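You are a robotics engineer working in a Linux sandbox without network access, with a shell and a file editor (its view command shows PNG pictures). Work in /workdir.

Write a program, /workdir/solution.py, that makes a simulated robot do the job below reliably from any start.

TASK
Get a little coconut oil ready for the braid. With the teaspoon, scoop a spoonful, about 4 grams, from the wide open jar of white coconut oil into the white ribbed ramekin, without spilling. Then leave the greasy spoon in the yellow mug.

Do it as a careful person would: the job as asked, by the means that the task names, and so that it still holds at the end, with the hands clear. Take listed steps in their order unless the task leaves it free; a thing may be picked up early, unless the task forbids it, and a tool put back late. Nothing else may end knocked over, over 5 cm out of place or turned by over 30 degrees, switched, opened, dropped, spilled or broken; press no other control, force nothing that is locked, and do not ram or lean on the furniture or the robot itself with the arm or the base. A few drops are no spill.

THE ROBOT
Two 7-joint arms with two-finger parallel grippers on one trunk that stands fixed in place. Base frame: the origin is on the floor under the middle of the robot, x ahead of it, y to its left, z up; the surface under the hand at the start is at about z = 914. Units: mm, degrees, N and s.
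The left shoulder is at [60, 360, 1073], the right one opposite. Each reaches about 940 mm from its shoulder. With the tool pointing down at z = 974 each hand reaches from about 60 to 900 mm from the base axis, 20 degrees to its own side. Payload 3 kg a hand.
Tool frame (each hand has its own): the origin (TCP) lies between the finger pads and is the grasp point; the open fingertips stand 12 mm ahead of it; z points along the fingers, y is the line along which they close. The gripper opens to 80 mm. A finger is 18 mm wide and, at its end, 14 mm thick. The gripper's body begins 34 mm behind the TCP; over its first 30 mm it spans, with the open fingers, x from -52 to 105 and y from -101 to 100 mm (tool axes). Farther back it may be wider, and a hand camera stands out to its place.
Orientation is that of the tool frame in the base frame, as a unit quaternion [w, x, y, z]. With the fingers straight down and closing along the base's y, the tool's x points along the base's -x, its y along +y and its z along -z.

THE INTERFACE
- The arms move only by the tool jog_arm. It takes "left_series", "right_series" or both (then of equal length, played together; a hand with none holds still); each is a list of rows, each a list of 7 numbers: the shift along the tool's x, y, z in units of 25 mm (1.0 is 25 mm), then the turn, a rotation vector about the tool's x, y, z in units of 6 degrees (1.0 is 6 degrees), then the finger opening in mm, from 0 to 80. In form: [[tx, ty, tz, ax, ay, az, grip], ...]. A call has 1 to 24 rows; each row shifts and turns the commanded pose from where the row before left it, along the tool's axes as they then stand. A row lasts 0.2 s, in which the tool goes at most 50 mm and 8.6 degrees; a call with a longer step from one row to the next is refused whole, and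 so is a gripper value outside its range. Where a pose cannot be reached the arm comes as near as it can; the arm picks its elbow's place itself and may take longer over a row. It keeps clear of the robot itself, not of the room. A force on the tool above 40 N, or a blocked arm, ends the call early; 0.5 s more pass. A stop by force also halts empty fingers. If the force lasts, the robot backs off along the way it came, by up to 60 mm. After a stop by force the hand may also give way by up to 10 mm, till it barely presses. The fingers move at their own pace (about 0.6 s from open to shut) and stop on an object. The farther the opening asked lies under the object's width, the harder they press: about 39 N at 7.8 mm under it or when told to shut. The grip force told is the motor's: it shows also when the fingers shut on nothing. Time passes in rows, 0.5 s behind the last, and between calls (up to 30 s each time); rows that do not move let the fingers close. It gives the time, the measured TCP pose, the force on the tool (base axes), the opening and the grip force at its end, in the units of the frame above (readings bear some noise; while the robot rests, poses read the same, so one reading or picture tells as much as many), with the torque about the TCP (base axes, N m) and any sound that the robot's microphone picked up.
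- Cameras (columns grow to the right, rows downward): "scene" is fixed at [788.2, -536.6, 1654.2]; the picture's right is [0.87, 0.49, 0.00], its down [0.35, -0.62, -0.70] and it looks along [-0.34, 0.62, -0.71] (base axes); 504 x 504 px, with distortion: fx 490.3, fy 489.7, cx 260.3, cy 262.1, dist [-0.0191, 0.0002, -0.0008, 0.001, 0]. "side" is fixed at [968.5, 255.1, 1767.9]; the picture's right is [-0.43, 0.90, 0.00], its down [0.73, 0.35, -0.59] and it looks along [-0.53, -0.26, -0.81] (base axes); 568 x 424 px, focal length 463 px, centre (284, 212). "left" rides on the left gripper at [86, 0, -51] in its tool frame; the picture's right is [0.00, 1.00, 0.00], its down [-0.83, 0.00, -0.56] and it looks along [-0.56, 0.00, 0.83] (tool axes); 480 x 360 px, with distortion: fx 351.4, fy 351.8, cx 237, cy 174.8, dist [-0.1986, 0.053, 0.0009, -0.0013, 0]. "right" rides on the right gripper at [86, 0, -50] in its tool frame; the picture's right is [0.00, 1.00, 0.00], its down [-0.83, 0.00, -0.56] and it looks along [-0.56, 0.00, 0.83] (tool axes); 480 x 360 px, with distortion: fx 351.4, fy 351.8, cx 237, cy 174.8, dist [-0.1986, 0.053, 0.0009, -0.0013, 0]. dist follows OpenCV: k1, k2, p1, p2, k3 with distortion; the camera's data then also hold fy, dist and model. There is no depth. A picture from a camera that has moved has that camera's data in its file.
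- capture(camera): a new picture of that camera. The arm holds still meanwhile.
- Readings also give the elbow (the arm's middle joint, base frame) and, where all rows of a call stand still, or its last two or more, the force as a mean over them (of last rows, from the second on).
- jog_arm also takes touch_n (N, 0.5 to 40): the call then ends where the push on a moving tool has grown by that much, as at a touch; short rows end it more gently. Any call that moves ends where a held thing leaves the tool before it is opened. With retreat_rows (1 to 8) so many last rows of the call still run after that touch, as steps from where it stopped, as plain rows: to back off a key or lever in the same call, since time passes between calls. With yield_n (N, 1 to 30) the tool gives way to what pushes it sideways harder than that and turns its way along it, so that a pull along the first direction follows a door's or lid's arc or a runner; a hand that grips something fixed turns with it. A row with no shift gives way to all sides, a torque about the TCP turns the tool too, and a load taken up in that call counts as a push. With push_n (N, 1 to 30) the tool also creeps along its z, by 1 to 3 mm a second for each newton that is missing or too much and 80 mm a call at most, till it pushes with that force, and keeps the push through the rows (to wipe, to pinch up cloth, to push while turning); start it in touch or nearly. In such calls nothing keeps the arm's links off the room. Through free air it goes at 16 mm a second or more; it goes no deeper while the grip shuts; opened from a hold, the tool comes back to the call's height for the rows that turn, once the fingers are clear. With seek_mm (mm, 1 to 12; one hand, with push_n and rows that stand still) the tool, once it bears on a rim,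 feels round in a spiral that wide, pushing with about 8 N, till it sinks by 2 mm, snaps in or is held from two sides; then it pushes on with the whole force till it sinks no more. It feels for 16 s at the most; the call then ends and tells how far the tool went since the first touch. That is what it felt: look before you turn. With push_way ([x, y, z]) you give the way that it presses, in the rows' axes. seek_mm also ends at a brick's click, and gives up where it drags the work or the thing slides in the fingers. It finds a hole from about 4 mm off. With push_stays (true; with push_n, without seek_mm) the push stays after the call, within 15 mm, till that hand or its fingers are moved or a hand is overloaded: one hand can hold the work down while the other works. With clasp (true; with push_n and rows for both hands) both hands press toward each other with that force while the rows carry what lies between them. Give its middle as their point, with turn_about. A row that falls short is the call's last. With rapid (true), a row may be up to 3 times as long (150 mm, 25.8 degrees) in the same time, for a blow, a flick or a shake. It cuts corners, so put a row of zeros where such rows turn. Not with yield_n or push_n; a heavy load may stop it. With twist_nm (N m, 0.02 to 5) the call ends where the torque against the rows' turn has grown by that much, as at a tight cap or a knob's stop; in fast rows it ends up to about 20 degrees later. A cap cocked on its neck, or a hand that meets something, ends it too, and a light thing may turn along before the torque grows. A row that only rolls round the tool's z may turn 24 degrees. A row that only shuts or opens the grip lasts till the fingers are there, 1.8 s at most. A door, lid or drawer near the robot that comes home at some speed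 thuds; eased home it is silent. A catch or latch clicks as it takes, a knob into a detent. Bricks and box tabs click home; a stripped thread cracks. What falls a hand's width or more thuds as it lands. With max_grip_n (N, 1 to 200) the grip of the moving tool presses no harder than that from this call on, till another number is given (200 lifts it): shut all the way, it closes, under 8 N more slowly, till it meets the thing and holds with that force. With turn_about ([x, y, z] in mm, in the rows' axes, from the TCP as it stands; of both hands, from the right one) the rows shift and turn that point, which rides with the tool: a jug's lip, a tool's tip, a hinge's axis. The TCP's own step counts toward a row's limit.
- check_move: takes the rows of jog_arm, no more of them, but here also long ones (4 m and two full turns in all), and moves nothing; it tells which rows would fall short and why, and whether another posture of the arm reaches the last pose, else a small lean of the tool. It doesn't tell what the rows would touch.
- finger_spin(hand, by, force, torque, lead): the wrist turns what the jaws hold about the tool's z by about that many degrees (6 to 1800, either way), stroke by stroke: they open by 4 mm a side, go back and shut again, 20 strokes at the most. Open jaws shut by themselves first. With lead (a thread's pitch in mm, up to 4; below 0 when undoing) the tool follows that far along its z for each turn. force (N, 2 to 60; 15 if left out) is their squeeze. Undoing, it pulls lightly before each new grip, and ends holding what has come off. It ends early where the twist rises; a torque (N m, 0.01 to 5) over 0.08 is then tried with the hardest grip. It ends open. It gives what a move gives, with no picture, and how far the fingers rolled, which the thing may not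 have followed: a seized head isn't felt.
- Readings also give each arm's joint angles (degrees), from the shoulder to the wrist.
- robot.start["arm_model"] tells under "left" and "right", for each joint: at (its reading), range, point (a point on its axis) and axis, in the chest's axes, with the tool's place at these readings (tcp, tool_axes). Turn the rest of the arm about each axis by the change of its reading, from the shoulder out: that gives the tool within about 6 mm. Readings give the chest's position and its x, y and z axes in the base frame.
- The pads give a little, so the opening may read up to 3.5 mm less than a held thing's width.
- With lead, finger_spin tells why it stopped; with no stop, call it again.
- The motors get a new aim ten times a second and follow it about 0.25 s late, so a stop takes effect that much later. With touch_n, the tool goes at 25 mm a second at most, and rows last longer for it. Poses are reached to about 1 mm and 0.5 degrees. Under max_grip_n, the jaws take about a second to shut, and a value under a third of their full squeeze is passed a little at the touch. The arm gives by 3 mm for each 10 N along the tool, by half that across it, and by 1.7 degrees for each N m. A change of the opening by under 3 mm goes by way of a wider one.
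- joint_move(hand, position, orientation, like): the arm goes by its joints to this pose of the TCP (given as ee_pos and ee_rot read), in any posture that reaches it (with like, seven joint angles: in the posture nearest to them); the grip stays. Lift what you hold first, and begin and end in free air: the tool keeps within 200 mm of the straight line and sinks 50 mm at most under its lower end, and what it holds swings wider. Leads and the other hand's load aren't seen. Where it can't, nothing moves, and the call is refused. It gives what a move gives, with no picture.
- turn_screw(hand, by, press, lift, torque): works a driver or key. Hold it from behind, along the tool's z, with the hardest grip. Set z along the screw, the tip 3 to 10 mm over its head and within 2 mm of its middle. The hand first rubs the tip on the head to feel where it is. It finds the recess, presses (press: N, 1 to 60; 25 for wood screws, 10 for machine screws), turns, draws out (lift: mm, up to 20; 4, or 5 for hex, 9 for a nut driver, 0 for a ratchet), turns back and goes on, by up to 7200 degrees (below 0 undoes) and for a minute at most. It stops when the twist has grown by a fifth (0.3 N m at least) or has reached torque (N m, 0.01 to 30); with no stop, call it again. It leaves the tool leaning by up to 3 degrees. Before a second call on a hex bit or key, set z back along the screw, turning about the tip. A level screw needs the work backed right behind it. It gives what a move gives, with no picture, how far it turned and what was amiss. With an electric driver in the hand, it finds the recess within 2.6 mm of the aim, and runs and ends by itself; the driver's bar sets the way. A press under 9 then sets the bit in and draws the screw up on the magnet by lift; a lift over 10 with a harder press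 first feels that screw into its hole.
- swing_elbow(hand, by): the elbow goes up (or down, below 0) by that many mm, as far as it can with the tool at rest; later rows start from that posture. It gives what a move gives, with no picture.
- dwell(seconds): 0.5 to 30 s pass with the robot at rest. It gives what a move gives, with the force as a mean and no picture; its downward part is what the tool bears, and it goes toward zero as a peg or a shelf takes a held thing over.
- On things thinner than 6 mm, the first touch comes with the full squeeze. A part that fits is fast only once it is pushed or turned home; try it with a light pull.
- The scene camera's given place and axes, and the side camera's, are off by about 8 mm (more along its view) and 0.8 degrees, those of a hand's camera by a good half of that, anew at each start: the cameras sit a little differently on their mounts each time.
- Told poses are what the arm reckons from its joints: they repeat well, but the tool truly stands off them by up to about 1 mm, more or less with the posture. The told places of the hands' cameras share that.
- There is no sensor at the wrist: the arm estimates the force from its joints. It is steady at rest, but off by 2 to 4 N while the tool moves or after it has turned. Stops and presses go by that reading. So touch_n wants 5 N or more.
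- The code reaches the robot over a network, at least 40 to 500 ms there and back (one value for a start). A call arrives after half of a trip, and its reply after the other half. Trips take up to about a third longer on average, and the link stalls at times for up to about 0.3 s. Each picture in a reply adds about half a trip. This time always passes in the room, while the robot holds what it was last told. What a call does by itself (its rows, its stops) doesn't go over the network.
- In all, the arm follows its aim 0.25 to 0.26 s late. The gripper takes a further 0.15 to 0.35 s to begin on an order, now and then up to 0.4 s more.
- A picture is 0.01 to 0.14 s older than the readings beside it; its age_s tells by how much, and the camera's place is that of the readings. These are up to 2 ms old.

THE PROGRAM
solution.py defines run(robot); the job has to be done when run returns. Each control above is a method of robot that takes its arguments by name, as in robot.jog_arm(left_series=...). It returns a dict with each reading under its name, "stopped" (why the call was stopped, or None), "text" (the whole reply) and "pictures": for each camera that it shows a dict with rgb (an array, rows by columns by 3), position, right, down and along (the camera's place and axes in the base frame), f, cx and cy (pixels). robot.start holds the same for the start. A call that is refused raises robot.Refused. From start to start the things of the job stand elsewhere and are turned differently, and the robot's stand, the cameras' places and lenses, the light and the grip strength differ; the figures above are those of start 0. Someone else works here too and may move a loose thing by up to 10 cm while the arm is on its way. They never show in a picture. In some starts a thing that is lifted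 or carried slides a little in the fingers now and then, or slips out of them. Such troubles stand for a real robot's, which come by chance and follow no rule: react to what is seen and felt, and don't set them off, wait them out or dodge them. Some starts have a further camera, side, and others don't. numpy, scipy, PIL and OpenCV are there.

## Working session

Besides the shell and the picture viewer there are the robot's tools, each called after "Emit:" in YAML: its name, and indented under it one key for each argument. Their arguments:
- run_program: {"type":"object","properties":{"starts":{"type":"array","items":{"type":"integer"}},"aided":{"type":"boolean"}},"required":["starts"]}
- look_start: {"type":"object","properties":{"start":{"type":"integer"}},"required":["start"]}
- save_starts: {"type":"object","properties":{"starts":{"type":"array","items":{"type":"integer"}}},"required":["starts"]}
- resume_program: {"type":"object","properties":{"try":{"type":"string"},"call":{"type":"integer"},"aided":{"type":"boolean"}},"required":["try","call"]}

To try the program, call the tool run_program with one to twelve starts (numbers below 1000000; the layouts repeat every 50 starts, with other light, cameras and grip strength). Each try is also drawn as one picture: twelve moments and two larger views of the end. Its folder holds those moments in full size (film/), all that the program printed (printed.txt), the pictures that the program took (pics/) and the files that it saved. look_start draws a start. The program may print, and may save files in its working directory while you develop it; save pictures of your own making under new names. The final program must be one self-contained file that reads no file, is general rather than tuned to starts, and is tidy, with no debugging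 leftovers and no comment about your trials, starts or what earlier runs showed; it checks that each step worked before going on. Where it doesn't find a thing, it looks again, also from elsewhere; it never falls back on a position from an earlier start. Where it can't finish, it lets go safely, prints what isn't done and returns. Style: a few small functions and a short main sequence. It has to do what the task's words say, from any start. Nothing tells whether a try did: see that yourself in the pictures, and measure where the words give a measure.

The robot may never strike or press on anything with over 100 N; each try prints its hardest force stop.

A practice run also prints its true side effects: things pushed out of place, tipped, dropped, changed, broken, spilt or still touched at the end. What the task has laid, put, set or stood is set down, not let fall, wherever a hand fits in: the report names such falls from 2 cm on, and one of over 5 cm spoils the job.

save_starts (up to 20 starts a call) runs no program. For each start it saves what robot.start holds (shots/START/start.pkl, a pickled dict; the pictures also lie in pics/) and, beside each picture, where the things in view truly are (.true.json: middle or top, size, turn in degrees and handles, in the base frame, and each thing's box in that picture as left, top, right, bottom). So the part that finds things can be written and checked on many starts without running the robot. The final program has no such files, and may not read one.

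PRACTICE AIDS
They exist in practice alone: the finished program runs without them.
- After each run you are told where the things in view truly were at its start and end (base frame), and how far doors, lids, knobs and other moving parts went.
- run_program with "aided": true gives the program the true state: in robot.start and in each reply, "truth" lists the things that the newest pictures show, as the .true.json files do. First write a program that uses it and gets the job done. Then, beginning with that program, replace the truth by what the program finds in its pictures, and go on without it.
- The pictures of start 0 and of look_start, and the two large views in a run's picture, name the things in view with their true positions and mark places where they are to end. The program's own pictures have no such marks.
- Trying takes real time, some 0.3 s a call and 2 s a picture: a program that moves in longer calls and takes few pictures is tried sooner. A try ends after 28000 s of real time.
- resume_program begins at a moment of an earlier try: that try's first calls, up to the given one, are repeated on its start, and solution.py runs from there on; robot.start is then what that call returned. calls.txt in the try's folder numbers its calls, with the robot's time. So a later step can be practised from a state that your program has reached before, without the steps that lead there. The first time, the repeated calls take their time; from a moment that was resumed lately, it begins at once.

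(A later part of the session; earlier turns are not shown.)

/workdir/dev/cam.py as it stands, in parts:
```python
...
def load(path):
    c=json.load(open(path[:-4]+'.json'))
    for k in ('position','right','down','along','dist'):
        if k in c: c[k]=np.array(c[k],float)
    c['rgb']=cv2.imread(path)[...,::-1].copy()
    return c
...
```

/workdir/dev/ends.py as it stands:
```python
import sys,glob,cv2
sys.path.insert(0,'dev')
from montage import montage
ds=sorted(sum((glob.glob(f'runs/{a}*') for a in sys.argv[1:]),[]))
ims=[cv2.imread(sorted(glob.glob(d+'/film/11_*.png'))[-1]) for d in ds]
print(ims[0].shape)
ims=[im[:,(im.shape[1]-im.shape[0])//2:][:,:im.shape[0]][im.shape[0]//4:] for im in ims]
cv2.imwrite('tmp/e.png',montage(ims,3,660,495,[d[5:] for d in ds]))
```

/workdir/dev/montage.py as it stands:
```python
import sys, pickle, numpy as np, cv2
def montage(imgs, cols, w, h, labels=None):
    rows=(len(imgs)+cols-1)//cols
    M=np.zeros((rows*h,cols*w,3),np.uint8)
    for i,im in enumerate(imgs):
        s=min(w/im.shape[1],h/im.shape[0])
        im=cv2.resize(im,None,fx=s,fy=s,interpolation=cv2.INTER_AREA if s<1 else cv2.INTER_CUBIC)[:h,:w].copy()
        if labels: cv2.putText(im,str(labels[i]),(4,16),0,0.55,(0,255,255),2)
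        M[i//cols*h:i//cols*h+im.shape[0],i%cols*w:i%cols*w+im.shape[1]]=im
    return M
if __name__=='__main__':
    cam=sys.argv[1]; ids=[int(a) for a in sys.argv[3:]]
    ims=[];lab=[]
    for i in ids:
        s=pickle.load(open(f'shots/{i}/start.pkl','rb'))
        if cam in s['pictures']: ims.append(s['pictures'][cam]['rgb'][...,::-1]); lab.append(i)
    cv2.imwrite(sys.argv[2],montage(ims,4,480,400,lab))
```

Emit:
run_program:
  starts: [946533,650908,82226,363249,77312,913046,219164,475450,687722,237313]

```text
start 946533: the program ran to its end; ended at 188 s after 76 calls; force stops 0; side effects: none; picture: runs/062_start946533/film.png
truly, at the start (base frame, mm): teaspoon middle [456.0, 291.0, 921.0], turned -167.0 degrees; coconut oil jar middle [572.0, -228.0, 954.0], turned 21.0 degrees; oil dish middle [643.0, -86.0, 937.0], turned -140.0 degrees; mug middle [721.0, -281.0, 961.0], turned 114.0 degrees; potato key middle [524.0, -448.0, 1092.0], slid to -0.0 (shut 0.0, open 2.0); pizza key middle [503.0, -448.0, 1092.0], slid to -0.0 (shut 0.0, open 2.0); popcorn key middle [545.0, -448.0, 1092.0], slid to -0.0 (shut 0.0, open 2.0); plate key middle [524.0, -448.0, 1078.0], slid to -0.0 (shut 0.0, open 2.0); veg key middle [503.0, -448.0, 1078.0], slid to -0.0 (shut 0.0, open 2.0); drink key middle [545.0, -448.0, 1078.0], slid to -0.0 (shut 0.0, open 2.0); soften key middle [524.0, -448.0, 1064.0], slid to -0.0 (shut 0.0, open 2.0); melt key middle [503.0, -448.0, 1064.0], slid to -0.0 (shut 0.0, open 2.0); reheat key middle [545.0, -448.0, 1064.0], slid to -0.0 (shut 0.0, open 2.0); thirty second key middle [524.0, -448.0, 1050.0], slid to -0.0 (shut 0.0, open 2.0); one minute key middle [503.0, -448.0, 1050.0], slid to -0.0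 (shut 0.0, open 2.0); ten second key middle [545.0, -448.0, 1050.0], slid to -0.0 (shut 0.0, open 2.0)
truly, at the end (base frame, mm): teaspoon middle [739.0, -308.0, 982.0], turned 132.0 degrees; coconut oil jar middle [572.0, -228.0, 954.0], turned 21.0 degrees; oil dish middle [643.0, -86.0, 937.0], turned -140.0 degrees; mug middle [721.0, -281.0, 961.0], turned 114.0 degrees; pizza key middle [503.0, -448.0, 1092.0], slid to -0.0 (shut 0.0, open 2.0); veg key middle [503.0, -448.0, 1078.0], slid to -0.0 (shut 0.0, open 2.0); potato key middle [524.0, -448.0, 1092.0], slid to -0.0 (shut 0.0, open 2.0); melt key middle [503.0, -448.0, 1064.0], slid to -0.0 (shut 0.0, open 2.0); popcorn key middle [545.0, -448.0, 1092.0], slid to -0.0 (shut 0.0, open 2.0); one minute key middle [503.0, -448.0, 1050.0], slid to -0.0 (shut 0.0, open 2.0); soften key middle [524.0, -448.0, 1064.0], slid to -0.0 (shut 0.0, open 2.0); drink key middle [545.0, -448.0, 1078.0], slid to -0.0 (shut 0.0, open 2.0); thirty second key middle [524.0, -448.0, 1050.0], slid to -0.0 (shut 0.0, open 2.0); reheat key middle [545.0, -448.0, 1064.0], slid to -0.0 (shut 0.0, open 2.0); start key middle [502.0, -448.0, 985.0], slid to -0.0 (shut 0.0, open 2.0); door release button middle [524.0, -446.0, 956.0], slid to -0.0 (shut 0.0, open 5.0)
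truly, parts that move: potato key slides from 0 (shut) to 2 (open) mm: -0 at the start, -0 to -0 on the way, -0 at the end; pizza key slides from 0 (shut) to 2 (open) mm: -0 at the start, -0 to -0 on the way, -0 at the end; popcorn key slides from 0 (shut) to 2 (open) mm: -0 at the start, -0 to -0 on the way, -0 at the end; plate key slides from 0 (shut) to 2 (open) mm: -0 at the start, -0 to -0 on the way, -0 at the end; veg key slides from 0 (shut) to 2 (open) mm: -0 at the start, -0 to -0 on the way, -0 at the end; drink key slides from 0 (shut) to 2 (open) mm: -0 at the start, -0 to -0 on the way, -0 at the end; soften key slides from 0 (shut) to 2 (open) mm: -0 at the start, -0 to -0 on the way, -0 at the end; melt key slides from 0 (shut) to 2 (open) mm: -0 at the start, -0 to -0 on the way, -0 at the end
The spoon carries about 3.8 g of oil.
Done: a spoonful of oil in the ramekin.
Done: the spoon in the mug.

start 650908: the program ran to its end; ended at 264 s after 122 calls; force stops 0; side effects: none; picture: runs/062_start650908/film.png
truly, at the start (base frame, mm): teaspoon middle [565.0, 269.0, 921.0], turned -121.0 degrees; coconut oil jar middle [502.0, -60.0, 954.0], turned -118.0 degrees; oil dish middle [702.0, -106.0, 937.0], turned 112.0 degrees; mug middle [705.0, -251.0, 961.0], turned 0.0 degrees; pizza key middle [553.0, -448.0, 1092.0], slid to -0.0 (shut 0.0, open 2.0); potato key middle [574.0, -448.0, 1092.0], slid to -0.0 (shut 0.0, open 2.0); popcorn key middle [595.0, -448.0, 1092.0], slid to -0.0 (shut 0.0, open 2.0); veg key middle [553.0, -448.0, 1078.0], slid to -0.0 (shut 0.0, open 2.0); plate key middle [574.0, -448.0, 1078.0], slid to -0.0 (shut 0.0, open 2.0); drink key middle [595.0, -448.0, 1078.0], slid to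 -0.0 (shut 0.0, open 2.0); melt key middle [552.0, -448.0, 1064.0], slid to -0.0 (shut 0.0, open 2.0); soften key middle [574.0, -448.0, 1064.0], slid to -0.0 (shut 0.0, open 2.0); reheat key middle [595.0, -448.0, 1064.0], slid to -0.0 (shut 0.0, open 2.0); one minute key middle [552.0, -448.0, 1050.0], slid to -0.0 (shut 0.0, open 2.0); thirty second key middle [574.0, -448.0, 1050.0], slid to -0.0 (shut 0.0, open 2.0); ten second key middle [595.0, -448.0, 1050.0], slid to -0.0 (shut 0.0, open 2.0)
truly, at the end (base frame, mm): teaspoon middle [697.0, -262.0, 981.0], turned 140.0 degrees; coconut oil jar middle [502.0, -60.0, 954.0], turned -118.0 degrees; oil dish middle [702.0, -106.0, 937.0], turned 112.0 degrees; mug middle [705.0, -251.0, 961.0], turned 0.0 degrees; pizza key middle [553.0, -448.0, 1092.0], slid to -0.0 (shut 0.0, open 2.0); veg key middle [553.0, -448.0, 1078.0], slid to -0.0 (shut 0.0, open 2.0); potato key middle [574.0, -448.0, 1092.0], slid to -0.0 (shut 0.0, open 2.0); melt key middle [552.0, -448.0, 1064.0], slid to -0.0 (shut 0.0, open 2.0); plate key middle [574.0, -448.0, 1078.0], slid to -0.0 (shut 0.0, open 2.0); one minute key middle [552.0, -448.0, 1050.0], slid to -0.0 (shut 0.0, open 2.0); popcorn key middle [595.0, -448.0, 1092.0], slid to -0.0 (shut 0.0, open 2.0); soften key middle [574.0, -448.0, 1064.0], slid to -0.0 (shut 0.0, open 2.0); drink key middle [595.0, -448.0, 1078.0], slid to -0.0 (shut 0.0, open 2.0); thirty second key middle [574.0, -448.0, 1050.0], slid to -0.0 (shut 0.0, open 2.0); reheat key middle [595.0, -448.0, 1064.0], slid to -0.0 (shut 0.0, open 2.0); ten second key middle [595.0, -448.0, 1050.0], slid to -0.0 (shut 0.0, open 2.0)
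truly, parts that move: pizza key slides from 0 (shut) to 2 (open) mm: -0 at the start, -0 to -0 on the way, -0 at the end; potato key slides from 0 (shut) to 2 (open) mm: -0 at the start, -0 to -0 on the way, -0 at the end; popcorn key slides from 0 (shut) to 2 (open) mm: -0 at the start, -0 to -0 on the way, -0 at the end; veg key slides from 0 (shut) to 2 (open) mm: -0 at the start, -0 to -0 on the way, -0 at the end; plate key slides from 0 (shut) to 2 (open) mm: -0 at the start, -0 to -0 on the way, -0 at the end; drink key slides from 0 (shut) to 2 (open) mm: -0 at the start, -0 to -0 on the way, -0 at the end; melt key slides from 0 (shut) to 2 (open) mm: -0 at the start, -0 to -0 on the way, -0 at the end; soften key slides from 0 (shut) to 2 (open) mm: -0 at the start, -0 to -0 on the way, -0 at the end
The spoon carries about 4.5 g of oil.
Done: a spoonful of oil in the ramekin.
Done: the spoon in the mug.

start 82226: the program ran to its end; ended at 240 s after 100 calls; force stops 0; side effects: none; picture: runs/062_start82226/film.png
truly, at the start (base frame, mm): teaspoon middle [477.0, 224.0, 921.0], turned -90.0 degrees; coconut oil jar middle [517.0, -10.0, 954.0], turned 174.0 degrees; oil dish middle [677.0, -172.0, 937.0], turned 94.0 degrees; mug middle [725.0, -304.0, 961.0], turned 19.0 degrees; pizza key middle [553.0, -398.0, 1092.0], slid to -0.0 (shut 0.0, open 2.0); potato key middle [574.0, -398.0, 1092.0], slid to -0.0 (shut 0.0, open 2.0); veg key middle [553.0, -398.0, 1078.0], slid to -0.0 (shut 0.0, open 2.0); popcorn key middle [595.0, -398.0, 1092.0], slid to -0.0 (shut 0.0, open 2.0); plate key middle [574.0, -398.0, 1078.0], slid to -0.0 (shut 0.0, open 2.0); drink key middle [595.0, -398.0, 1078.0], slid to -0.0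 (shut 0.0, open 2.0); melt key middle [553.0, -398.0, 1064.0], slid to -0.0 (shut 0.0, open 2.0); soften key middle [574.0, -398.0, 1064.0], slid to -0.0 (shut 0.0, open 2.0); reheat key middle [595.0, -398.0, 1064.0], slid to -0.0 (shut 0.0, open 2.0); one minute key middle [553.0, -398.0, 1050.0], slid to -0.0 (shut 0.0, open 2.0); thirty second key middle [574.0, -398.0, 1050.0], slid to -0.0 (shut 0.0, open 2.0); ten second key middle [595.0, -398.0, 1050.0], slid to -0.0 (shut 0.0, open 2.0)
truly, at the end (base frame, mm): teaspoon middle [713.0, -323.0, 981.0], turned 109.0 degrees; coconut oil jar middle [517.0, -10.0, 954.0], turned 174.0 degrees; oil dish middle [677.0, -172.0, 937.0], turned 94.0 degrees; mug middle [725.0, -304.0, 961.0], turned 19.0 degrees; pizza key middle [553.0, -398.0, 1092.0], slid to -0.0 (shut 0.0, open 2.0); veg key middle [553.0, -398.0, 1078.0], slid to -0.0 (shut 0.0, open 2.0); potato key middle [574.0, -398.0, 1092.0], slid to -0.0 (shut 0.0, open 2.0); melt key middle [553.0, -398.0, 1064.0], slid to -0.0 (shut 0.0, open 2.0); plate key middle [574.0, -398.0, 1078.0], slid to -0.0 (shut 0.0, open 2.0); one minute key middle [553.0, -398.0, 1050.0], slid to -0.0 (shut 0.0, open 2.0); popcorn key middle [595.0, -398.0, 1092.0], slid to -0.0 (shut 0.0, open 2.0); soften key middle [574.0, -398.0, 1064.0], slid to -0.0 (shut 0.0, open 2.0); drink key middle [595.0, -398.0, 1078.0], slid to -0.0 (shut 0.0, open 2.0); thirty second key middle [574.0, -398.0, 1050.0], slid to -0.0 (shut 0.0, open 2.0); reheat key middle [595.0, -398.0, 1064.0], slid to -0.0 (shut 0.0, open 2.0); ten second key middle [595.0, -398.0, 1050.0], slid to -0.0 (shut 0.0, open 2.0)
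truly, parts that move: pizza key slides from 0 (shut) to 2 (open) mm: -0 at the start, -0 to -0 on the way, -0 at the end; potato key slides from 0 (shut) to 2 (open) mm: -0 at the start, -0 to -0 on the way, -0 at the end; veg key slides from 0 (shut) to 2 (open) mm: -0 at the start, -0 to -0 on the way, -0 at the end; popcorn key slides from 0 (shut) to 2 (open) mm: -0 at the start, -0 to -0 on the way, -0 at the end; plate key slides from 0 (shut) to 2 (open) mm: -0 at the start, -0 to -0 on the way, -0 at the end; drink key slides from 0 (shut) to 2 (open) mm: -0 at the start, -0 to -0 on the way, -0 at the end; melt key slides from 0 (shut) to 2 (open) mm: -0 at the start, -0 to -0 on the way, -0 at the end; soften key slides from 0 (shut) to 2 (open) mm: -0 at the start, -0 to -0 on the way, -0 at the end
The spoon carries about 4.3 g of oil.
Done: a spoonful of oil in the ramekin.
Done: the spoon in the mug.

start 363249: the program ran to its end; ended at 185 s after 80 calls; force stops 0; side effects: none; picture: runs/062_start363249/film.png
truly, at the start (base frame, mm): teaspoon middle [551.0, 175.0, 921.0], turned -117.0 degrees; coconut oil jar middle [572.0, -99.0, 954.0], turned 117.0 degrees; oil dish middle [778.0, -26.0, 937.0], turned 100.0 degrees; mug middle [667.0, -280.0, 961.0], turned -165.0 degrees; popcorn key middle [545.0, -398.0, 1092.0], slid to -0.0 (shut 0.0, open 2.0); potato key middle [524.0, -398.0, 1092.0], slid to -0.0 (shut 0.0, open 2.0); pizza key middle [503.0, -398.0, 1092.0], slid to -0.0 (shut 0.0, open 2.0); drink key middle [545.0, -398.0, 1078.0], slid to -0.0 (shut 0.0, open 2.0); plate key middle [524.0, -398.0, 1078.0], slid to -0.0 (shut 0.0, open 2.0); veg key middle [503.0, -398.0, 1078.0], slid to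 -0.0 (shut 0.0, open 2.0); reheat key middle [545.0, -398.0, 1064.0], slid to -0.0 (shut 0.0, open 2.0); soften key middle [524.0, -398.0, 1064.0], slid to -0.0 (shut 0.0, open 2.0); melt key middle [503.0, -398.0, 1064.0], slid to -0.0 (shut 0.0, open 2.0); ten second key middle [545.0, -398.0, 1050.0], slid to -0.0 (shut 0.0, open 2.0); thirty second key middle [524.0, -398.0, 1050.0], slid to -0.0 (shut 0.0, open 2.0); one minute key middle [503.0, -398.0, 1050.0], slid to -0.0 (shut 0.0, open 2.0)
truly, at the end (base frame, mm): teaspoon middle [690.0, -288.0, 981.0], turned 120.0 degrees; coconut oil jar middle [572.0, -99.0, 954.0], turned 117.0 degrees; oil dish middle [778.0, -26.0, 937.0], turned 100.0 degrees; mug middle [667.0, -280.0, 961.0], turned -165.0 degrees; pizza key middle [503.0, -398.0, 1092.0], slid to -0.0 (shut 0.0, open 2.0); veg key middle [503.0, -398.0, 1078.0], slid to -0.0 (shut 0.0, open 2.0); potato key middle [524.0, -398.0, 1092.0], slid to -0.0 (shut 0.0, open 2.0); melt key middle [503.0, -398.0, 1064.0], slid to -0.0 (shut 0.0, open 2.0); plate key middle [524.0, -398.0, 1078.0], slid to -0.0 (shut 0.0, open 2.0); popcorn key middle [545.0, -398.0, 1092.0], slid to -0.0 (shut 0.0, open 2.0); one minute key middle [503.0, -398.0, 1050.0], slid to -0.0 (shut 0.0, open 2.0); soften key middle [524.0, -398.0, 1064.0], slid to -0.0 (shut 0.0, open 2.0); drink key middle [545.0, -398.0, 1078.0], slid to -0.0 (shut 0.0, open 2.0); thirty second key middle [524.0, -398.0, 1050.0], slid to -0.0 (shut 0.0, open 2.0); reheat key middle [545.0, -398.0, 1064.0], slid to -0.0 (shut 0.0, open 2.0); ten second key middle [545.0, -398.0, 1050.0], slid to -0.0 (shut 0.0, open 2.0)
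truly, parts that move: popcorn key slides from 0 (shut) to 2 (open) mm: -0 at the start, -0 to -0 on the way, -0 at the end; potato key slides from 0 (shut) to 2 (open) mm: -0 at the start, -0 to -0 on the way, -0 at the end; pizza key slides from 0 (shut) to 2 (open) mm: -0 at the start, -0 to -0 on the way, -0 at the end; drink key slides from 0 (shut) to 2 (open) mm: -0 at the start, -0 to -0 on the way, -0 at the end; plate key slides from 0 (shut) to 2 (open) mm: -0 at the start, -0 to -0 on the way, -0 at the end; veg key slides from 0 (shut) to 2 (open) mm: -0 at the start, -0 to -0 on the way, -0 at the end; reheat key slides from 0 (shut) to 2 (open) mm: -0 at the start, -0 to -0 on the way, -0 at the end; soften key slides from 0 (shut) to 2 (open) mm: -0 at the start, -0 to -0 on the way, -0 at the end
The spoon carries about 3.9 g of oil.
Done: a spoonful of oil in the ramekin.
Done: the spoon in the mug.

start 77312: the program ran to its end; ended at 233 s after 107 calls; force stops 0; side effects: none; picture: runs/062_start77312/film.png
truly, at the start (base frame, mm): teaspoon middle [654.0, 305.0, 921.0], turned 103.0 degrees; coconut oil jar middle [744.0, 7.0, 954.0], turned -4.0 degrees; oil dish middle [573.0, -152.0, 937.0], turned -82.0 degrees; mug middle [768.0, -123.0, 961.0], turned 8.0 degrees; pizza key middle [503.0, -398.0, 1092.0], slid to -0.0 (shut 0.0, open 2.0); potato key middle [524.0, -398.0, 1092.0], slid to -0.0 (shut 0.0, open 2.0); popcorn key middle [545.0, -398.0, 1092.0], slid to -0.0 (shut 0.0, open 2.0); veg key middle [503.0, -398.0, 1078.0], slid to -0.0 (shut 0.0, open 2.0); plate key middle [524.0, -398.0, 1078.0], slid to -0.0 (shut 0.0, open 2.0); drink key middle [545.0, -398.0, 1078.0], slid to -0.0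 (shut 0.0, open 2.0); melt key middle [502.0, -398.0, 1064.0], slid to -0.0 (shut 0.0, open 2.0); soften key middle [524.0, -398.0, 1064.0], slid to -0.0 (shut 0.0, open 2.0); reheat key middle [545.0, -398.0, 1064.0], slid to -0.0 (shut 0.0, open 2.0); one minute key middle [502.0, -398.0, 1050.0], slid to -0.0 (shut 0.0, open 2.0); thirty second key middle [524.0, -398.0, 1050.0], slid to -0.0 (shut 0.0, open 2.0); ten second key middle [545.0, -398.0, 1050.0], slid to -0.0 (shut 0.0, open 2.0)
truly, at the end (base frame, mm): teaspoon middle [758.0, -114.0, 981.0], turned -119.0 degrees; coconut oil jar middle [744.0, 7.0, 954.0], turned -4.0 degrees; oil dish middle [573.0, -152.0, 937.0], turned -82.0 degrees; mug middle [768.0, -123.0, 961.0], turned 8.0 degrees; pizza key middle [503.0, -398.0, 1092.0], slid to -0.0 (shut 0.0, open 2.0); veg key middle [503.0, -398.0, 1078.0], slid to -0.0 (shut 0.0, open 2.0); potato key middle [524.0, -398.0, 1092.0], slid to -0.0 (shut 0.0, open 2.0); melt key middle [502.0, -398.0, 1064.0], slid to -0.0 (shut 0.0, open 2.0); plate key middle [524.0, -398.0, 1078.0], slid to -0.0 (shut 0.0, open 2.0); popcorn key middle [545.0, -398.0, 1092.0], slid to -0.0 (shut 0.0, open 2.0); one minute key middle [502.0, -398.0, 1050.0], slid to -0.0 (shut 0.0, open 2.0); soften key middle [524.0, -398.0, 1064.0], slid to -0.0 (shut 0.0, open 2.0); drink key middle [545.0, -398.0, 1078.0], slid to -0.0 (shut 0.0, open 2.0); thirty second key middle [524.0, -398.0, 1050.0], slid to -0.0 (shut 0.0, open 2.0); reheat key middle [545.0, -398.0, 1064.0], slid to -0.0 (shut 0.0, open 2.0); ten second key middle [545.0, -398.0, 1050.0], slid to -0.0 (shut 0.0, open 2.0)
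truly, parts that move: pizza key slides from 0 (shut) to 2 (open) mm: -0 at the start, -0 to -0 on the way, -0 at the end; potato key slides from 0 (shut) to 2 (open) mm: -0 at the start, -0 to -0 on the way, -0 at the end; popcorn key slides from 0 (shut) to 2 (open) mm: -0 at the start, -0 to -0 on the way, -0 at the end; veg key slides from 0 (shut) to 2 (open) mm: -0 at the start, -0 to -0 on the way, -0 at the end; plate key slides from 0 (shut) to 2 (open) mm: -0 at the start, -0 to -0 on the way, -0 at the end; drink key slides from 0 (shut) to 2 (open) mm: -0 at the start, -0 to -0 on the way, -0 at the end; melt key slides from 0 (shut) to 2 (open) mm: -0 at the start, -0 to -0 on the way, -0 at the end; soften key slides from 0 (shut) to 2 (open) mm: -0 at the start, -0 to -0 on the way, -0 at the end
The spoon carries about 4.3 g of oil.
Done: a spoonful of oil in the ramekin.
Done: the spoon in the mug.

start 913046: the program ran to its end; ended at 179 s after 78 calls; force stops 0; side effects: none; picture: runs/062_start913046/film.png
truly, at the start (base frame, mm): teaspoon middle [632.0, 208.0, 921.0], turned -133.0 degrees; coconut oil jar middle [507.0, 0.0, 954.0], turned 163.0 degrees; oil dish middle [744.0, -42.0, 937.0], turned 74.0 degrees; mug middle [631.0, -274.0, 961.0], turned -53.0 degrees; potato key middle [574.0, -398.0, 1092.0], slid to -0.0 (shut 0.0, open 2.0); pizza key middle [553.0, -398.0, 1092.0], slid to -0.0 (shut 0.0, open 2.0); popcorn key middle [595.0, -398.0, 1092.0], slid to -0.0 (shut 0.0, open 2.0); plate key middle [574.0, -398.0, 1078.0], slid to -0.0 (shut 0.0, open 2.0); veg key middle [553.0, -398.0, 1078.0], slid to -0.0 (shut 0.0, open 2.0); drink key middle [595.0, -398.0, 1078.0], slid to -0.0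 (shut 0.0, open 2.0); soften key middle [574.0, -398.0, 1064.0], slid to -0.0 (shut 0.0, open 2.0); melt key middle [552.0, -398.0, 1064.0], slid to -0.0 (shut 0.0, open 2.0); reheat key middle [595.0, -398.0, 1064.0], slid to -0.0 (shut 0.0, open 2.0); thirty second key middle [574.0, -398.0, 1050.0], slid to -0.0 (shut 0.0, open 2.0); one minute key middle [552.0, -398.0, 1050.0], slid to -0.0 (shut 0.0, open 2.0); ten second key middle [595.0, -398.0, 1050.0], slid to -0.0 (shut 0.0, open 2.0)
truly, at the end (base frame, mm): teaspoon middle [626.0, -271.0, 980.0], turned 122.0 degrees; coconut oil jar middle [507.0, 0.0, 954.0], turned 163.0 degrees; oil dish middle [744.0, -42.0, 937.0], turned 74.0 degrees; mug middle [631.0, -274.0, 961.0], turned -53.0 degrees; pizza key middle [553.0, -398.0, 1092.0], slid to -0.0 (shut 0.0, open 2.0); veg key middle [553.0, -398.0, 1078.0], slid to -0.0 (shut 0.0, open 2.0); potato key middle [574.0, -398.0, 1092.0], slid to -0.0 (shut 0.0, open 2.0); melt key middle [552.0, -398.0, 1064.0], slid to -0.0 (shut 0.0, open 2.0); plate key middle [574.0, -398.0, 1078.0], slid to -0.0 (shut 0.0, open 2.0); one minute key middle [552.0, -398.0, 1050.0], slid to -0.0 (shut 0.0, open 2.0); popcorn key middle [595.0, -398.0, 1092.0], slid to -0.0 (shut 0.0, open 2.0); soften key middle [574.0, -398.0, 1064.0], slid to -0.0 (shut 0.0, open 2.0); drink key middle [595.0, -398.0, 1078.0], slid to -0.0 (shut 0.0, open 2.0); thirty second key middle [574.0, -398.0, 1050.0], slid to -0.0 (shut 0.0, open 2.0); reheat key middle [595.0, -398.0, 1064.0], slid to -0.0 (shut 0.0, open 2.0); two key middle [573.0, -398.0, 1030.0], slid to -0.0 (shut 0.0, open 2.0)
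truly, parts that move: potato key slides from 0 (shut) to 2 (open) mm: -0 at the start, -0 to -0 on the way, -0 at the end; pizza key slides from 0 (shut) to 2 (open) mm: -0 at the start, -0 to -0 on the way, -0 at the end; popcorn key slides from 0 (shut) to 2 (open) mm: -0 at the start, -0 to -0 on the way, -0 at the end; plate key slides from 0 (shut) to 2 (open) mm: -0 at the start, -0 to -0 on the way, -0 at the end; veg key slides from 0 (shut) to 2 (open) mm: -0 at the start, -0 to -0 on the way, -0 at the end; drink key slides from 0 (shut) to 2 (open) mm: -0 at the start, -0 to -0 on the way, -0 at the end; soften key slides from 0 (shut) to 2 (open) mm: -0 at the start, -0 to -0 on the way, -0 at the end; melt key slides from 0 (shut) to 2 (open) mm: -0 at the start, -0 to -0 on the way, -0 at the end
The spoon carries about 4.3 g of oil.
Done: a spoonful of oil in the ramekin.
Done: the spoon in the mug.

start 219164: the program ran to its end; ended at 219 s after 89 calls; force stops 0; side effects: none; picture: runs/062_start219164/film.png
truly, at the start (base frame, mm): teaspoon middle [690.0, 369.0, 921.0], turned -51.0 degrees; coconut oil jar middle [486.0, -48.0, 954.0], turned 72.0 degrees; oil dish middle [668.0, -10.0, 937.0], turned -15.0 degrees; mug middle [624.0, -156.0, 961.0], turned -114.0 degrees; pizza key middle [553.0, -398.0, 1092.0], slid to -0.0 (shut 0.0, open 2.0); potato key middle [574.0, -398.0, 1092.0], slid to -0.0 (shut 0.0, open 2.0); popcorn key middle [595.0, -398.0, 1092.0], slid to -0.0 (shut 0.0, open 2.0); veg key middle [553.0, -398.0, 1078.0], slid to -0.0 (shut 0.0, open 2.0); plate key middle [574.0, -398.0, 1078.0], slid to -0.0 (shut 0.0, open 2.0); drink key middle [595.0, -398.0, 1078.0], slid to -0.0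 (shut 0.0, open 2.0); melt key middle [552.0, -398.0, 1064.0], slid to -0.0 (shut 0.0, open 2.0); soften key middle [574.0, -398.0, 1064.0], slid to -0.0 (shut 0.0, open 2.0); reheat key middle [595.0, -398.0, 1064.0], slid to -0.0 (shut 0.0, open 2.0); one minute key middle [552.0, -398.0, 1050.0], slid to -0.0 (shut 0.0, open 2.0); thirty second key middle [574.0, -398.0, 1050.0], slid to -0.0 (shut 0.0, open 2.0); ten second key middle [595.0, -398.0, 1050.0], slid to -0.0 (shut 0.0, open 2.0)
truly, at the end (base frame, mm): teaspoon middle [621.0, -132.0, 980.0], turned -40.0 degrees; coconut oil jar middle [486.0, -48.0, 954.0], turned 72.0 degrees; oil dish middle [668.0, -10.0, 937.0], turned -15.0 degrees; mug middle [624.0, -156.0, 961.0], turned -114.0 degrees; pizza key middle [553.0, -398.0, 1092.0], slid to -0.0 (shut 0.0, open 2.0); veg key middle [553.0, -398.0, 1078.0], slid to -0.0 (shut 0.0, open 2.0); potato key middle [574.0, -398.0, 1092.0], slid to -0.0 (shut 0.0, open 2.0); melt key middle [552.0, -398.0, 1064.0], slid to -0.0 (shut 0.0, open 2.0); plate key middle [574.0, -398.0, 1078.0], slid to -0.0 (shut 0.0, open 2.0); one minute key middle [552.0, -398.0, 1050.0], slid to -0.0 (shut 0.0, open 2.0); popcorn key middle [595.0, -398.0, 1092.0], slid to -0.0 (shut 0.0, open 2.0); soften key middle [574.0, -398.0, 1064.0], slid to -0.0 (shut 0.0, open 2.0); drink key middle [595.0, -398.0, 1078.0], slid to -0.0 (shut 0.0, open 2.0); thirty second key middle [574.0, -398.0, 1050.0], slid to -0.0 (shut 0.0, open 2.0); three key middle [552.0, -398.0, 1030.0], slid to -0.0 (shut 0.0, open 2.0); reheat key middle [595.0, -398.0, 1064.0], slid to -0.0 (shut 0.0, open 2.0)
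truly, parts that move: pizza key slides from 0 (shut) to 2 (open) mm: -0 at the start, -0 to -0 on the way, -0 at the end; potato key slides from 0 (shut) to 2 (open) mm: -0 at the start, -0 to -0 on the way, -0 at the end; popcorn key slides from 0 (shut) to 2 (open) mm: -0 at the start, -0 to -0 on the way, -0 at the end; veg key slides from 0 (shut) to 2 (open) mm: -0 at the start, -0 to -0 on the way, -0 at the end; plate key slides from 0 (shut) to 2 (open) mm: -0 at the start, -0 to -0 on the way, -0 at the end; drink key slides from 0 (shut) to 2 (open) mm: -0 at the start, -0 to -0 on the way, -0 at the end; melt key slides from 0 (shut) to 2 (open) mm: -0 at the start, -0 to -0 on the way, -0 at the end; soften key slides from 0 (shut) to 2 (open) mm: -0 at the start, -0 to -0 on the way, -0 at the end
The spoon carries about 4.2 g of oil.
Done: a spoonful of oil in the ramekin.
Done: the spoon in the mug.

start 475450: the program ran to its end; ended at 240 s after 123 calls; force stops 0; side effects: none; picture: runs/062_start475450/film.png
truly, at the start (base frame, mm): teaspoon middle [614.0, 263.0, 921.0], turned -166.0 degrees; coconut oil jar middle [437.0, -127.0, 954.0], turned 156.0 degrees; oil dish middle [645.0, -184.0, 937.0], turned 72.0 degrees; mug middle [769.0, -40.0, 961.0], turned -62.0 degrees; pizza key middle [503.0, -398.0, 1092.0], slid to -0.0 (shut 0.0, open 2.0); potato key middle [524.0, -398.0, 1092.0], slid to -0.0 (shut 0.0, open 2.0); popcorn key middle [545.0, -398.0, 1092.0], slid to -0.0 (shut 0.0, open 2.0); veg key middle [503.0, -398.0, 1078.0], slid to -0.0 (shut 0.0, open 2.0); plate key middle [524.0, -398.0, 1078.0], slid to -0.0 (shut 0.0, open 2.0); drink key middle [545.0, -398.0, 1078.0], slid to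 -0.0 (shut 0.0, open 2.0); melt key middle [503.0, -398.0, 1064.0], slid to -0.0 (shut 0.0, open 2.0); soften key middle [524.0, -398.0, 1064.0], slid to -0.0 (shut 0.0, open 2.0); reheat key middle [545.0, -398.0, 1064.0], slid to -0.0 (shut 0.0, open 2.0); one minute key middle [503.0, -398.0, 1050.0], slid to -0.0 (shut 0.0, open 2.0); thirty second key middle [524.0, -398.0, 1050.0], slid to -0.0 (shut 0.0, open 2.0); ten second key middle [545.0, -398.0, 1050.0], slid to -0.0 (shut 0.0, open 2.0)
truly, at the end (base frame, mm): teaspoon middle [774.0, -17.0, 981.0], turned -150.0 degrees; coconut oil jar middle [437.0, -127.0, 954.0], turned 156.0 degrees; oil dish middle [645.0, -184.0, 937.0], turned 72.0 degrees; mug middle [769.0, -40.0, 961.0], turned -62.0 degrees; pizza key middle [503.0, -398.0, 1092.0], slid to -0.0 (shut 0.0, open 2.0); veg key middle [503.0, -398.0, 1078.0], slid to -0.0 (shut 0.0, open 2.0); potato key middle [524.0, -398.0, 1092.0], slid to -0.0 (shut 0.0, open 2.0); melt key middle [503.0, -398.0, 1064.0], slid to -0.0 (shut 0.0, open 2.0); plate key middle [524.0, -398.0, 1078.0], slid to -0.0 (shut 0.0, open 2.0); popcorn key middle [545.0, -398.0, 1092.0], slid to -0.0 (shut 0.0, open 2.0); one minute key middle [503.0, -398.0, 1050.0], slid to -0.0 (shut 0.0, open 2.0); soften key middle [524.0, -398.0, 1064.0], slid to -0.0 (shut 0.0, open 2.0); drink key middle [545.0, -398.0, 1078.0], slid to -0.0 (shut 0.0, open 2.0); thirty second key middle [524.0, -398.0, 1050.0], slid to -0.0 (shut 0.0, open 2.0); reheat key middle [545.0, -398.0, 1064.0], slid to -0.0 (shut 0.0, open 2.0); ten second key middle [545.0, -398.0, 1050.0], slid to -0.0 (shut 0.0, open 2.0)
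truly, parts that move: pizza key slides from 0 (shut) to 2 (open) mm: -0 at the start, -0 to -0 on the way, -0 at the end; potato key slides from 0 (shut) to 2 (open) mm: -0 at the start, -0 to -0 on the way, -0 at the end; popcorn key slides from 0 (shut) to 2 (open) mm: -0 at the start, -0 to -0 on the way, -0 at the end; veg key slides from 0 (shut) to 2 (open) mm: -0 at the start, -0 to -0 on the way, -0 at the end; plate key slides from 0 (shut) to 2 (open) mm: -0 at the start, -0 to -0 on the way, -0 at the end; drink key slides from 0 (shut) to 2 (open) mm: -0 at the start, -0 to -0 on the way, -0 at the end; melt key slides from 0 (shut) to 2 (open) mm: -0 at the start, -0 to -0 on the way, -0 at the end; soften key slides from 0 (shut) to 2 (open) mm: -0 at the start, -0 to -0 on the way, -0 at the end
The spoon carries about 4.3 g of oil.
Done: a spoonful of oil in the ramekin.
Done: the spoon in the mug.

start 687722: the program ran to its end; ended at 192 s after 82 calls; force stops 0; side effects: none; picture: runs/062_start687722/film.png
truly, at the start (base frame, mm): teaspoon middle [617.0, 167.0, 921.0], turned -97.0 degrees; coconut oil jar middle [443.0, -157.0, 954.0], turned 72.0 degrees; oil dish middle [782.0, -41.0, 937.0], turned -54.0 degrees; mug middle [617.0, -240.0, 961.0], turned 122.0 degrees; pizza key middle [503.0, -448.0, 1092.0], slid to -0.0 (shut 0.0, open 2.0); potato key middle [524.0, -448.0, 1092.0], slid to -0.0 (shut 0.0, open 2.0); popcorn key middle [545.0, -448.0, 1092.0], slid to -0.0 (shut 0.0, open 2.0); veg key middle [503.0, -448.0, 1078.0], slid to -0.0 (shut 0.0, open 2.0); plate key middle [524.0, -448.0, 1078.0], slid to -0.0 (shut 0.0, open 2.0); drink key middle [545.0, -448.0, 1078.0], slid to -0.0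 (shut 0.0, open 2.0); melt key middle [503.0, -448.0, 1064.0], slid to -0.0 (shut 0.0, open 2.0); soften key middle [524.0, -448.0, 1064.0], slid to -0.0 (shut 0.0, open 2.0); reheat key middle [545.0, -448.0, 1064.0], slid to -0.0 (shut 0.0, open 2.0); one minute key middle [503.0, -448.0, 1050.0], slid to -0.0 (shut 0.0, open 2.0); thirty second key middle [524.0, -448.0, 1050.0], slid to -0.0 (shut 0.0, open 2.0); ten second key middle [545.0, -448.0, 1050.0], slid to -0.0 (shut 0.0, open 2.0)
truly, at the end (base frame, mm): teaspoon middle [614.0, -253.0, 980.0], turned -20.0 degrees; coconut oil jar middle [443.0, -157.0, 954.0], turned 72.0 degrees; oil dish middle [782.0, -41.0, 937.0], turned -54.0 degrees; mug middle [617.0, -240.0, 961.0], turned 122.0 degrees; pizza key middle [503.0, -448.0, 1092.0], slid to -0.0 (shut 0.0, open 2.0); veg key middle [503.0, -448.0, 1078.0], slid to -0.0 (shut 0.0, open 2.0); potato key middle [524.0, -448.0, 1092.0], slid to -0.0 (shut 0.0, open 2.0); melt key middle [503.0, -448.0, 1064.0], slid to -0.0 (shut 0.0, open 2.0); plate key middle [524.0, -448.0, 1078.0], slid to -0.0 (shut 0.0, open 2.0); popcorn key middle [545.0, -448.0, 1092.0], slid to -0.0 (shut 0.0, open 2.0); one minute key middle [503.0, -448.0, 1050.0], slid to -0.0 (shut 0.0, open 2.0); soften key middle [524.0, -448.0, 1064.0], slid to -0.0 (shut 0.0, open 2.0); drink key middle [545.0, -448.0, 1078.0], slid to -0.0 (shut 0.0, open 2.0); thirty second key middle [524.0, -448.0, 1050.0], slid to -0.0 (shut 0.0, open 2.0); reheat key middle [545.0, -448.0, 1064.0], slid to -0.0 (shut 0.0, open 2.0); ten second key middle [545.0, -448.0, 1050.0], slid to -0.0 (shut 0.0, open 2.0)
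truly, parts that move: pizza key slides from 0 (shut) to 2 (open) mm: -0 at the start, -0 to -0 on the way, -0 at the end; potato key slides from 0 (shut) to 2 (open) mm: -0 at the start, -0 to -0 on the way, -0 at the end; popcorn key slides from 0 (shut) to 2 (open) mm: -0 at the start, -0 to -0 on the way, -0 at the end; veg key slides from 0 (shut) to 2 (open) mm: -0 at the start, -0 to -0 on the way, -0 at the end; plate key slides from 0 (shut) to 2 (open) mm: -0 at the start, -0 to -0 on the way, -0 at the end; drink key slides from 0 (shut) to 2 (open) mm: -0 at the start, -0 to -0 on the way, -0 at the end; melt key slides from 0 (shut) to 2 (open) mm: -0 at the start, -0 to -0 on the way, -0 at the end; soften key slides from 0 (shut) to 2 (open) mm: -0 at the start, -0 to -0 on the way, -0 at the end
The spoon carries about 4.5 g of oil.
Done: a spoonful of oil in the ramekin.
Done: the spoon in the mug.

start 237313: the program ran to its end; ended at 222 s after 122 calls; force stops 0; side effects: none; picture: runs/062_start237313/film.png
truly, at the start (base frame, mm): teaspoon middle [573.0, 348.0, 921.0], turned -29.0 degrees; coconut oil jar middle [477.0, -171.0, 954.0], turned -176.0 degrees; oil dish middle [659.0, 6.0, 937.0], turned -94.0 degrees; mug middle [628.0, -145.0, 961.0], turned 105.0 degrees; potato key middle [524.0, -348.0, 1092.0], slid to -0.0 (shut 0.0, open 2.0); pizza key middle [503.0, -348.0, 1092.0], slid to -0.0 (shut 0.0, open 2.0); popcorn key middle [545.0, -348.0, 1092.0], slid to -0.0 (shut 0.0, open 2.0); plate key middle [524.0, -348.0, 1078.0], slid to -0.0 (shut 0.0, open 2.0); veg key middle [503.0, -348.0, 1078.0], slid to -0.0 (shut 0.0, open 2.0); drink key middle [545.0, -348.0, 1078.0], slid to -0.0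 (shut 0.0, open 2.0); soften key middle [524.0, -348.0, 1064.0], slid to -0.0 (shut 0.0, open 2.0); melt key middle [502.0, -348.0, 1064.0], slid to -0.0 (shut 0.0, open 2.0); reheat key middle [545.0, -348.0, 1064.0], slid to -0.0 (shut 0.0, open 2.0); thirty second key middle [524.0, -348.0, 1050.0], slid to -0.0 (shut 0.0, open 2.0); ten second key middle [545.0, -348.0, 1050.0], slid to -0.0 (shut 0.0, open 2.0); one minute key middle [502.0, -348.0, 1050.0], slid to -0.0 (shut 0.0, open 2.0)
truly, at the end (base frame, mm): teaspoon middle [621.0, -161.0, 980.0], turned -11.0 degrees; coconut oil jar middle [477.0, -171.0, 954.0], turned -176.0 degrees; oil dish middle [659.0, 6.0, 937.0], turned -94.0 degrees; mug middle [628.0, -145.0, 961.0], turned 105.0 degrees; pizza key middle [503.0, -348.0, 1092.0], slid to -0.0 (shut 0.0, open 2.0); veg key middle [503.0, -348.0, 1078.0], slid to -0.0 (shut 0.0, open 2.0); potato key middle [524.0, -348.0, 1092.0], slid to -0.0 (shut 0.0, open 2.0); melt key middle [502.0, -348.0, 1064.0], slid to -0.0 (shut 0.0, open 2.0); plate key middle [524.0, -348.0, 1078.0], slid to -0.0 (shut 0.0, open 2.0); popcorn key middle [545.0, -348.0, 1092.0], slid to -0.0 (shut 0.0, open 2.0); one minute key middle [502.0, -348.0, 1050.0], slid to -0.0 (shut 0.0, open 2.0); soften key middle [524.0, -348.0, 1064.0], slid to -0.0 (shut 0.0, open 2.0); drink key middle [545.0, -348.0, 1078.0], slid to -0.0 (shut 0.0, open 2.0); thirty second key middle [524.0, -348.0, 1050.0], slid to -0.0 (shut 0.0, open 2.0); reheat key middle [545.0, -348.0, 1064.0], slid to -0.0 (shut 0.0, open 2.0); ten second key middle [545.0, -348.0, 1050.0], slid to -0.0 (shut 0.0, open 2.0)
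truly, parts that move: potato key slides from 0 (shut) to 2 (open) mm: -0 at the start, -0 to -0 on the way, -0 at the end; pizza key slides from 0 (shut) to 2 (open) mm: -0 at the start, -0 to -0 on the way, -0 at the end; popcorn key slides from 0 (shut) to 2 (open) mm: -0 at the start, -0 to -0 on the way, -0 at the end; plate key slides from 0 (shut) to 2 (open) mm: -0 at the start, -0 to -0 on the way, -0 at the end; veg key slides from 0 (shut) to 2 (open) mm: -0 at the start, -0 to -0 on the way, -0 at the end; drink key slides from 0 (shut) to 2 (open) mm: -0 at the start, -0 to -0 on the way, -0 at the end; soften key slides from 0 (shut) to 2 (open) mm: -0 at the start, -0 to -0 on the way, -0 at the end; melt key slides from 0 (shut) to 2 (open) mm: -0 at the start, -0 to -0 on the way, -0 at the end
The spoon carries about 3.6 g of oil.
Done: a spoonful of oil in the ramekin.
Done: the spoon in the mug.
```

```bash
cd /workdir && sed -i 's/montage(ims,3,660,495/montage(ims,4,500,375/' dev/ends.py && python dev/ends.py 062; cat dev/replay.py | head -40 | cut -c1-200; ls runs/062_start237313/pics | head -5; cat runs/062_start237313/pics/$(ls runs/062_start237313/pics | grep json | sed -n 12p) | head -c 600
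```

```text
(400, 640, 3)
exec(open('dev/off.py').read())
import json
def loadfinal(d):
    k=int(d.split('start')[1]); S=pickle.load(open(f'shots/{k}/start.pkl','rb')); told={}; M={}; E=[]
    for side in ('left','right'):
        p=S['pictures'][side]; tool=Frame(np.array(S[side+'_ee_pos']),Rotation.from_quat(np.roll(S[side+'_ee_rot'],-1)).as_matrix())
        told[side]=Frame((p['position']-tool.origin)@tool.axes,tool.axes.T@np.transpose([p[a] for a in('right','down','along')])); M[side]=camera_mount(p,tool,80.)
    for f in sorted(glob.glob(d+'/pics/*.png')):
        n=int(os.path.basename(f)[:3]); side=os.path.basename(f)[4:-4]
        if n==0: continue
        p=json.load(open(f[:-3]+'json')); p['rgb']=cv2.imread(f)[...,::-1].copy()
        R=Rotation.from_matrix(np.transpose([p[a] for a in('right','down','along')])@told[side].axes.T).as_matrix(); tool=Frame(p['position']-R@told[side].origin,R)
        E.append(dict(n=n,side=side,pic=p,tool=tool,hand=np.r_[tool.origin,Rotation.from_matrix(R*[1,-1,-1]).as_euler('ZXY',degrees=True)[[0,2,1]]]))
    for side,y in (('left',280),('right',-150)):
        vs=[View(e['pic'],e['tool'],M[side],finger_balls(e['hand'],80)) for e in E[:6] if e['side']==side]
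        M[side]=aligned_mount(M[side],vs,grid(range(500,780,6),range(y-140,y+160,6),[COUNTER]))
    for e in E: e['mount']=M[e['side']]; e['bare']=View(e['pic'],e['tool'],e['mount'],finger_balls(e['hand'],5))
    return {e['n']:e for e in E}
def hidden(e,hold): return View(e['pic'],e['tool'],e['mount'],np.vstack([finger_balls(e['hand'],5),spoon_balls(hold.spoon(e['hand']))]))
000_left.json
000_left.png
000_right.json
000_right.png
000_scene.json
{"position": [530.3, 372.4, 1039.7], "right": [0.4777, 0.8785, 0.0029], "down": [0.8785, -0.4776, -0.0115], "along": [-0.0088, 0.0081, -0.9999], "f": 351.4, "cx": 237.0, "cy": 174.8, "fy": 351.8, "dist": [-0.1986, 0.053, 0.0009, -0.0013, 0], "model": "radial", "age_s": 0.088}
```

View /workdir/tmp/e.png

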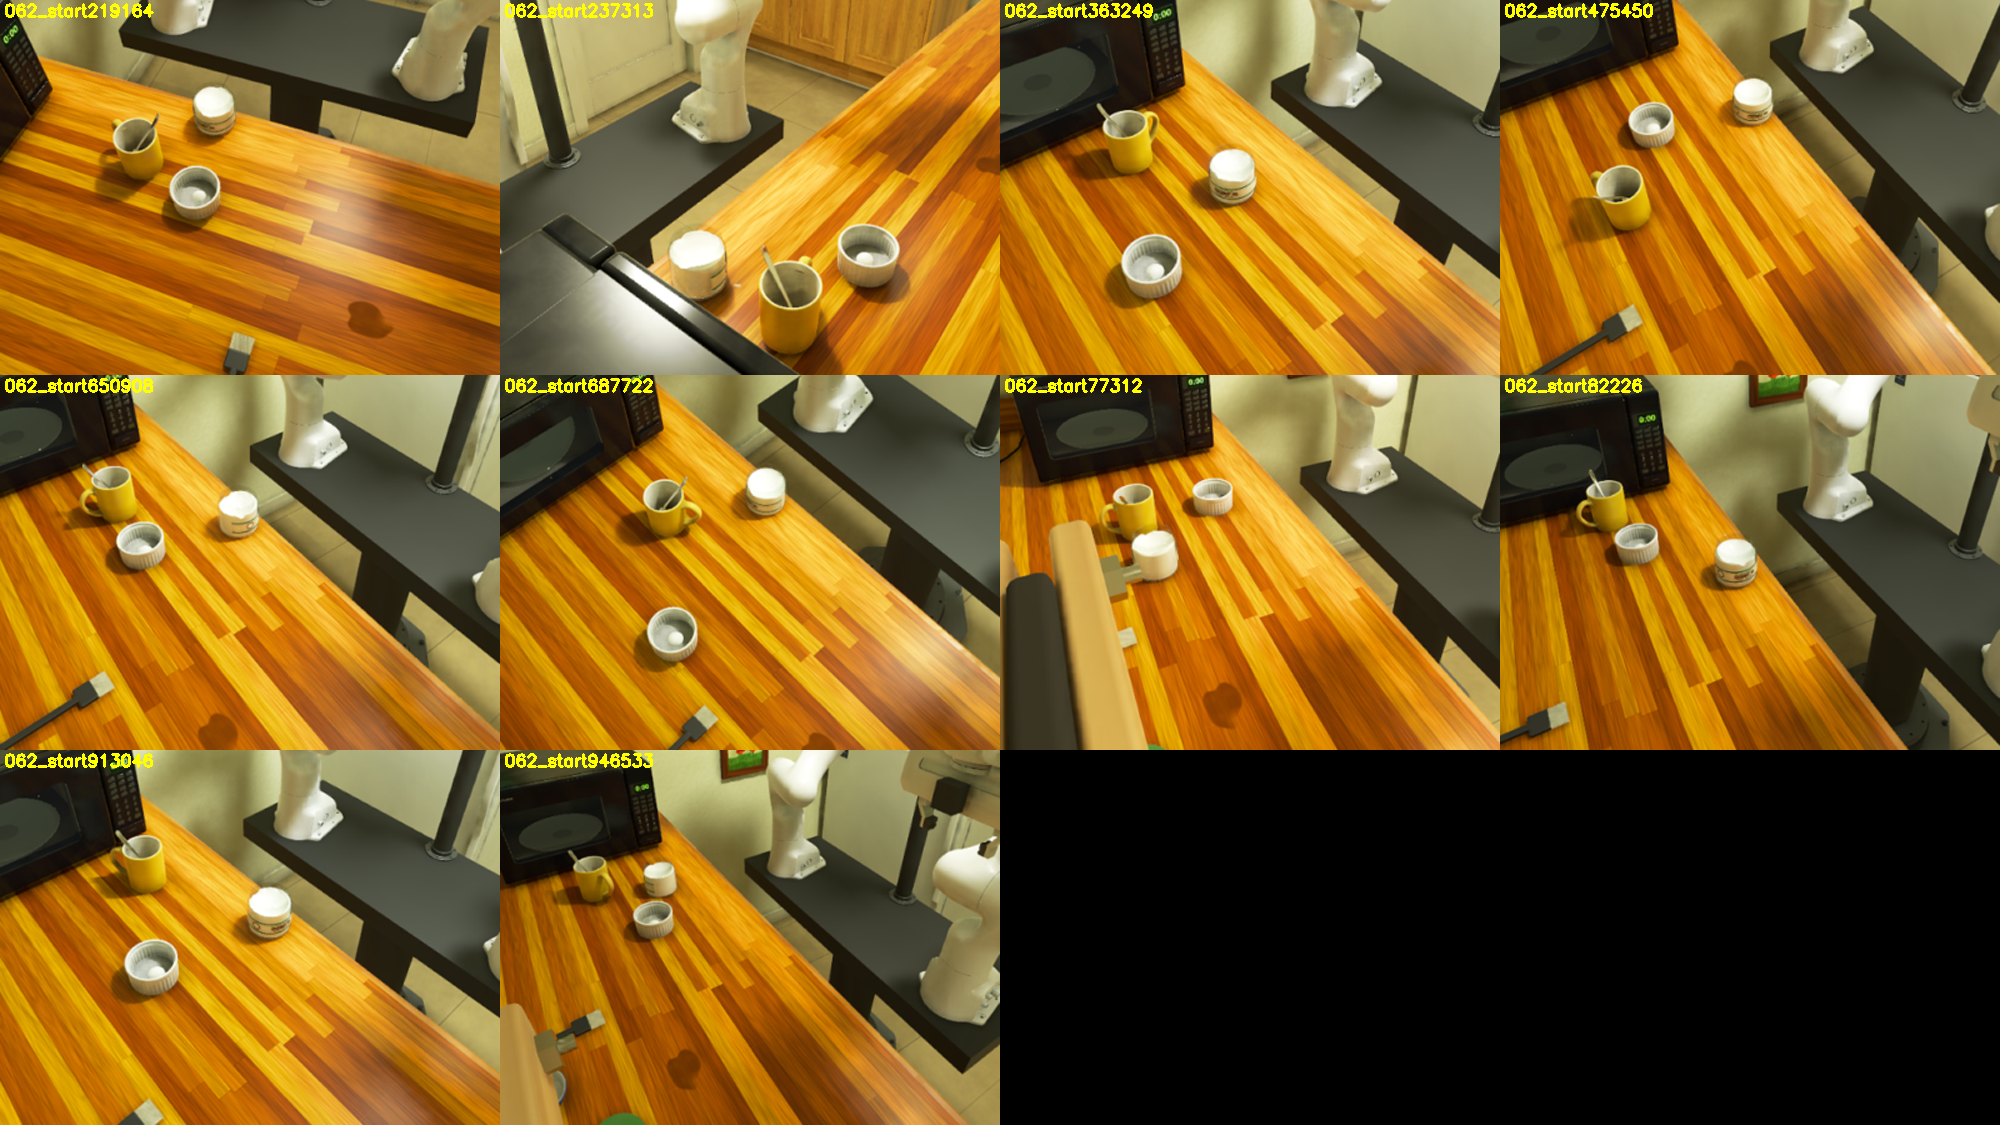

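```bash
cd /workdir && cmp solution.py tmp/solution_final_a.py && cmp solution.py runs/062_start77312/solution.py && echo same && ls runs/062_start77312/film | tail -5 && cat > dev/ez.py <<'EOF'
"""the ramekin at the end: scene view enlarged, and the program's last hand picture that shows its floor"""
import sys,glob,cv2,json,os,numpy as np
sys.path.insert(0,'dev')
from montage import montage
def dish(k):
    for f in glob.glob(f'shots/{k%50}/pics/*.true.json'):
        for t in json.load(open(f))['things']:
            if t['name']=='oil dish': return np.array(t['centre'])
def px(c,p):
    d=p-c['position']; z=d@c['along']; return np.array([c['cx']+c['f']*(d@c['right'])/z,c['cy']+c['f']*(d@c['down'])/z]),z
ims=[];lab=[]
for d in sorted(sum((glob.glob(f'runs/{a}*') for a in sys.argv[1:]),[])):
    k=int(d.split('start')[1]); c=json.load(open(d+'/pics/000_scene.json')); h,w=cv2.imread(d+'/pics/000_scene.png').shape[:2]
    im=cv2.imread(sorted(glob.glob(d+'/film/11_*.png'))[-1]); s=min(im.shape[0]/h,im.shape[1]/w)
    u,z=px(c,dish(k)); u=(u-[w/2,h/2])*s+[im.shape[1]/2,im.shape[0]/2]; r=int(62*c['f']*s/z)
    ims.append(cv2.resize(cv2.getRectSubPix(im,(2*r,2*r),tuple(map(float,u))),(220,220),interpolation=cv2.INTER_CUBIC)); lab.append(str(k))
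cv2.imwrite('tmp/m.png',montage(ims,5,220,220,lab))
EOF
python dev/ez.py 062
```

```text
same
07_141s.png
08_160s.png
09_182s.png
10_216s.png
11_233s.png
```

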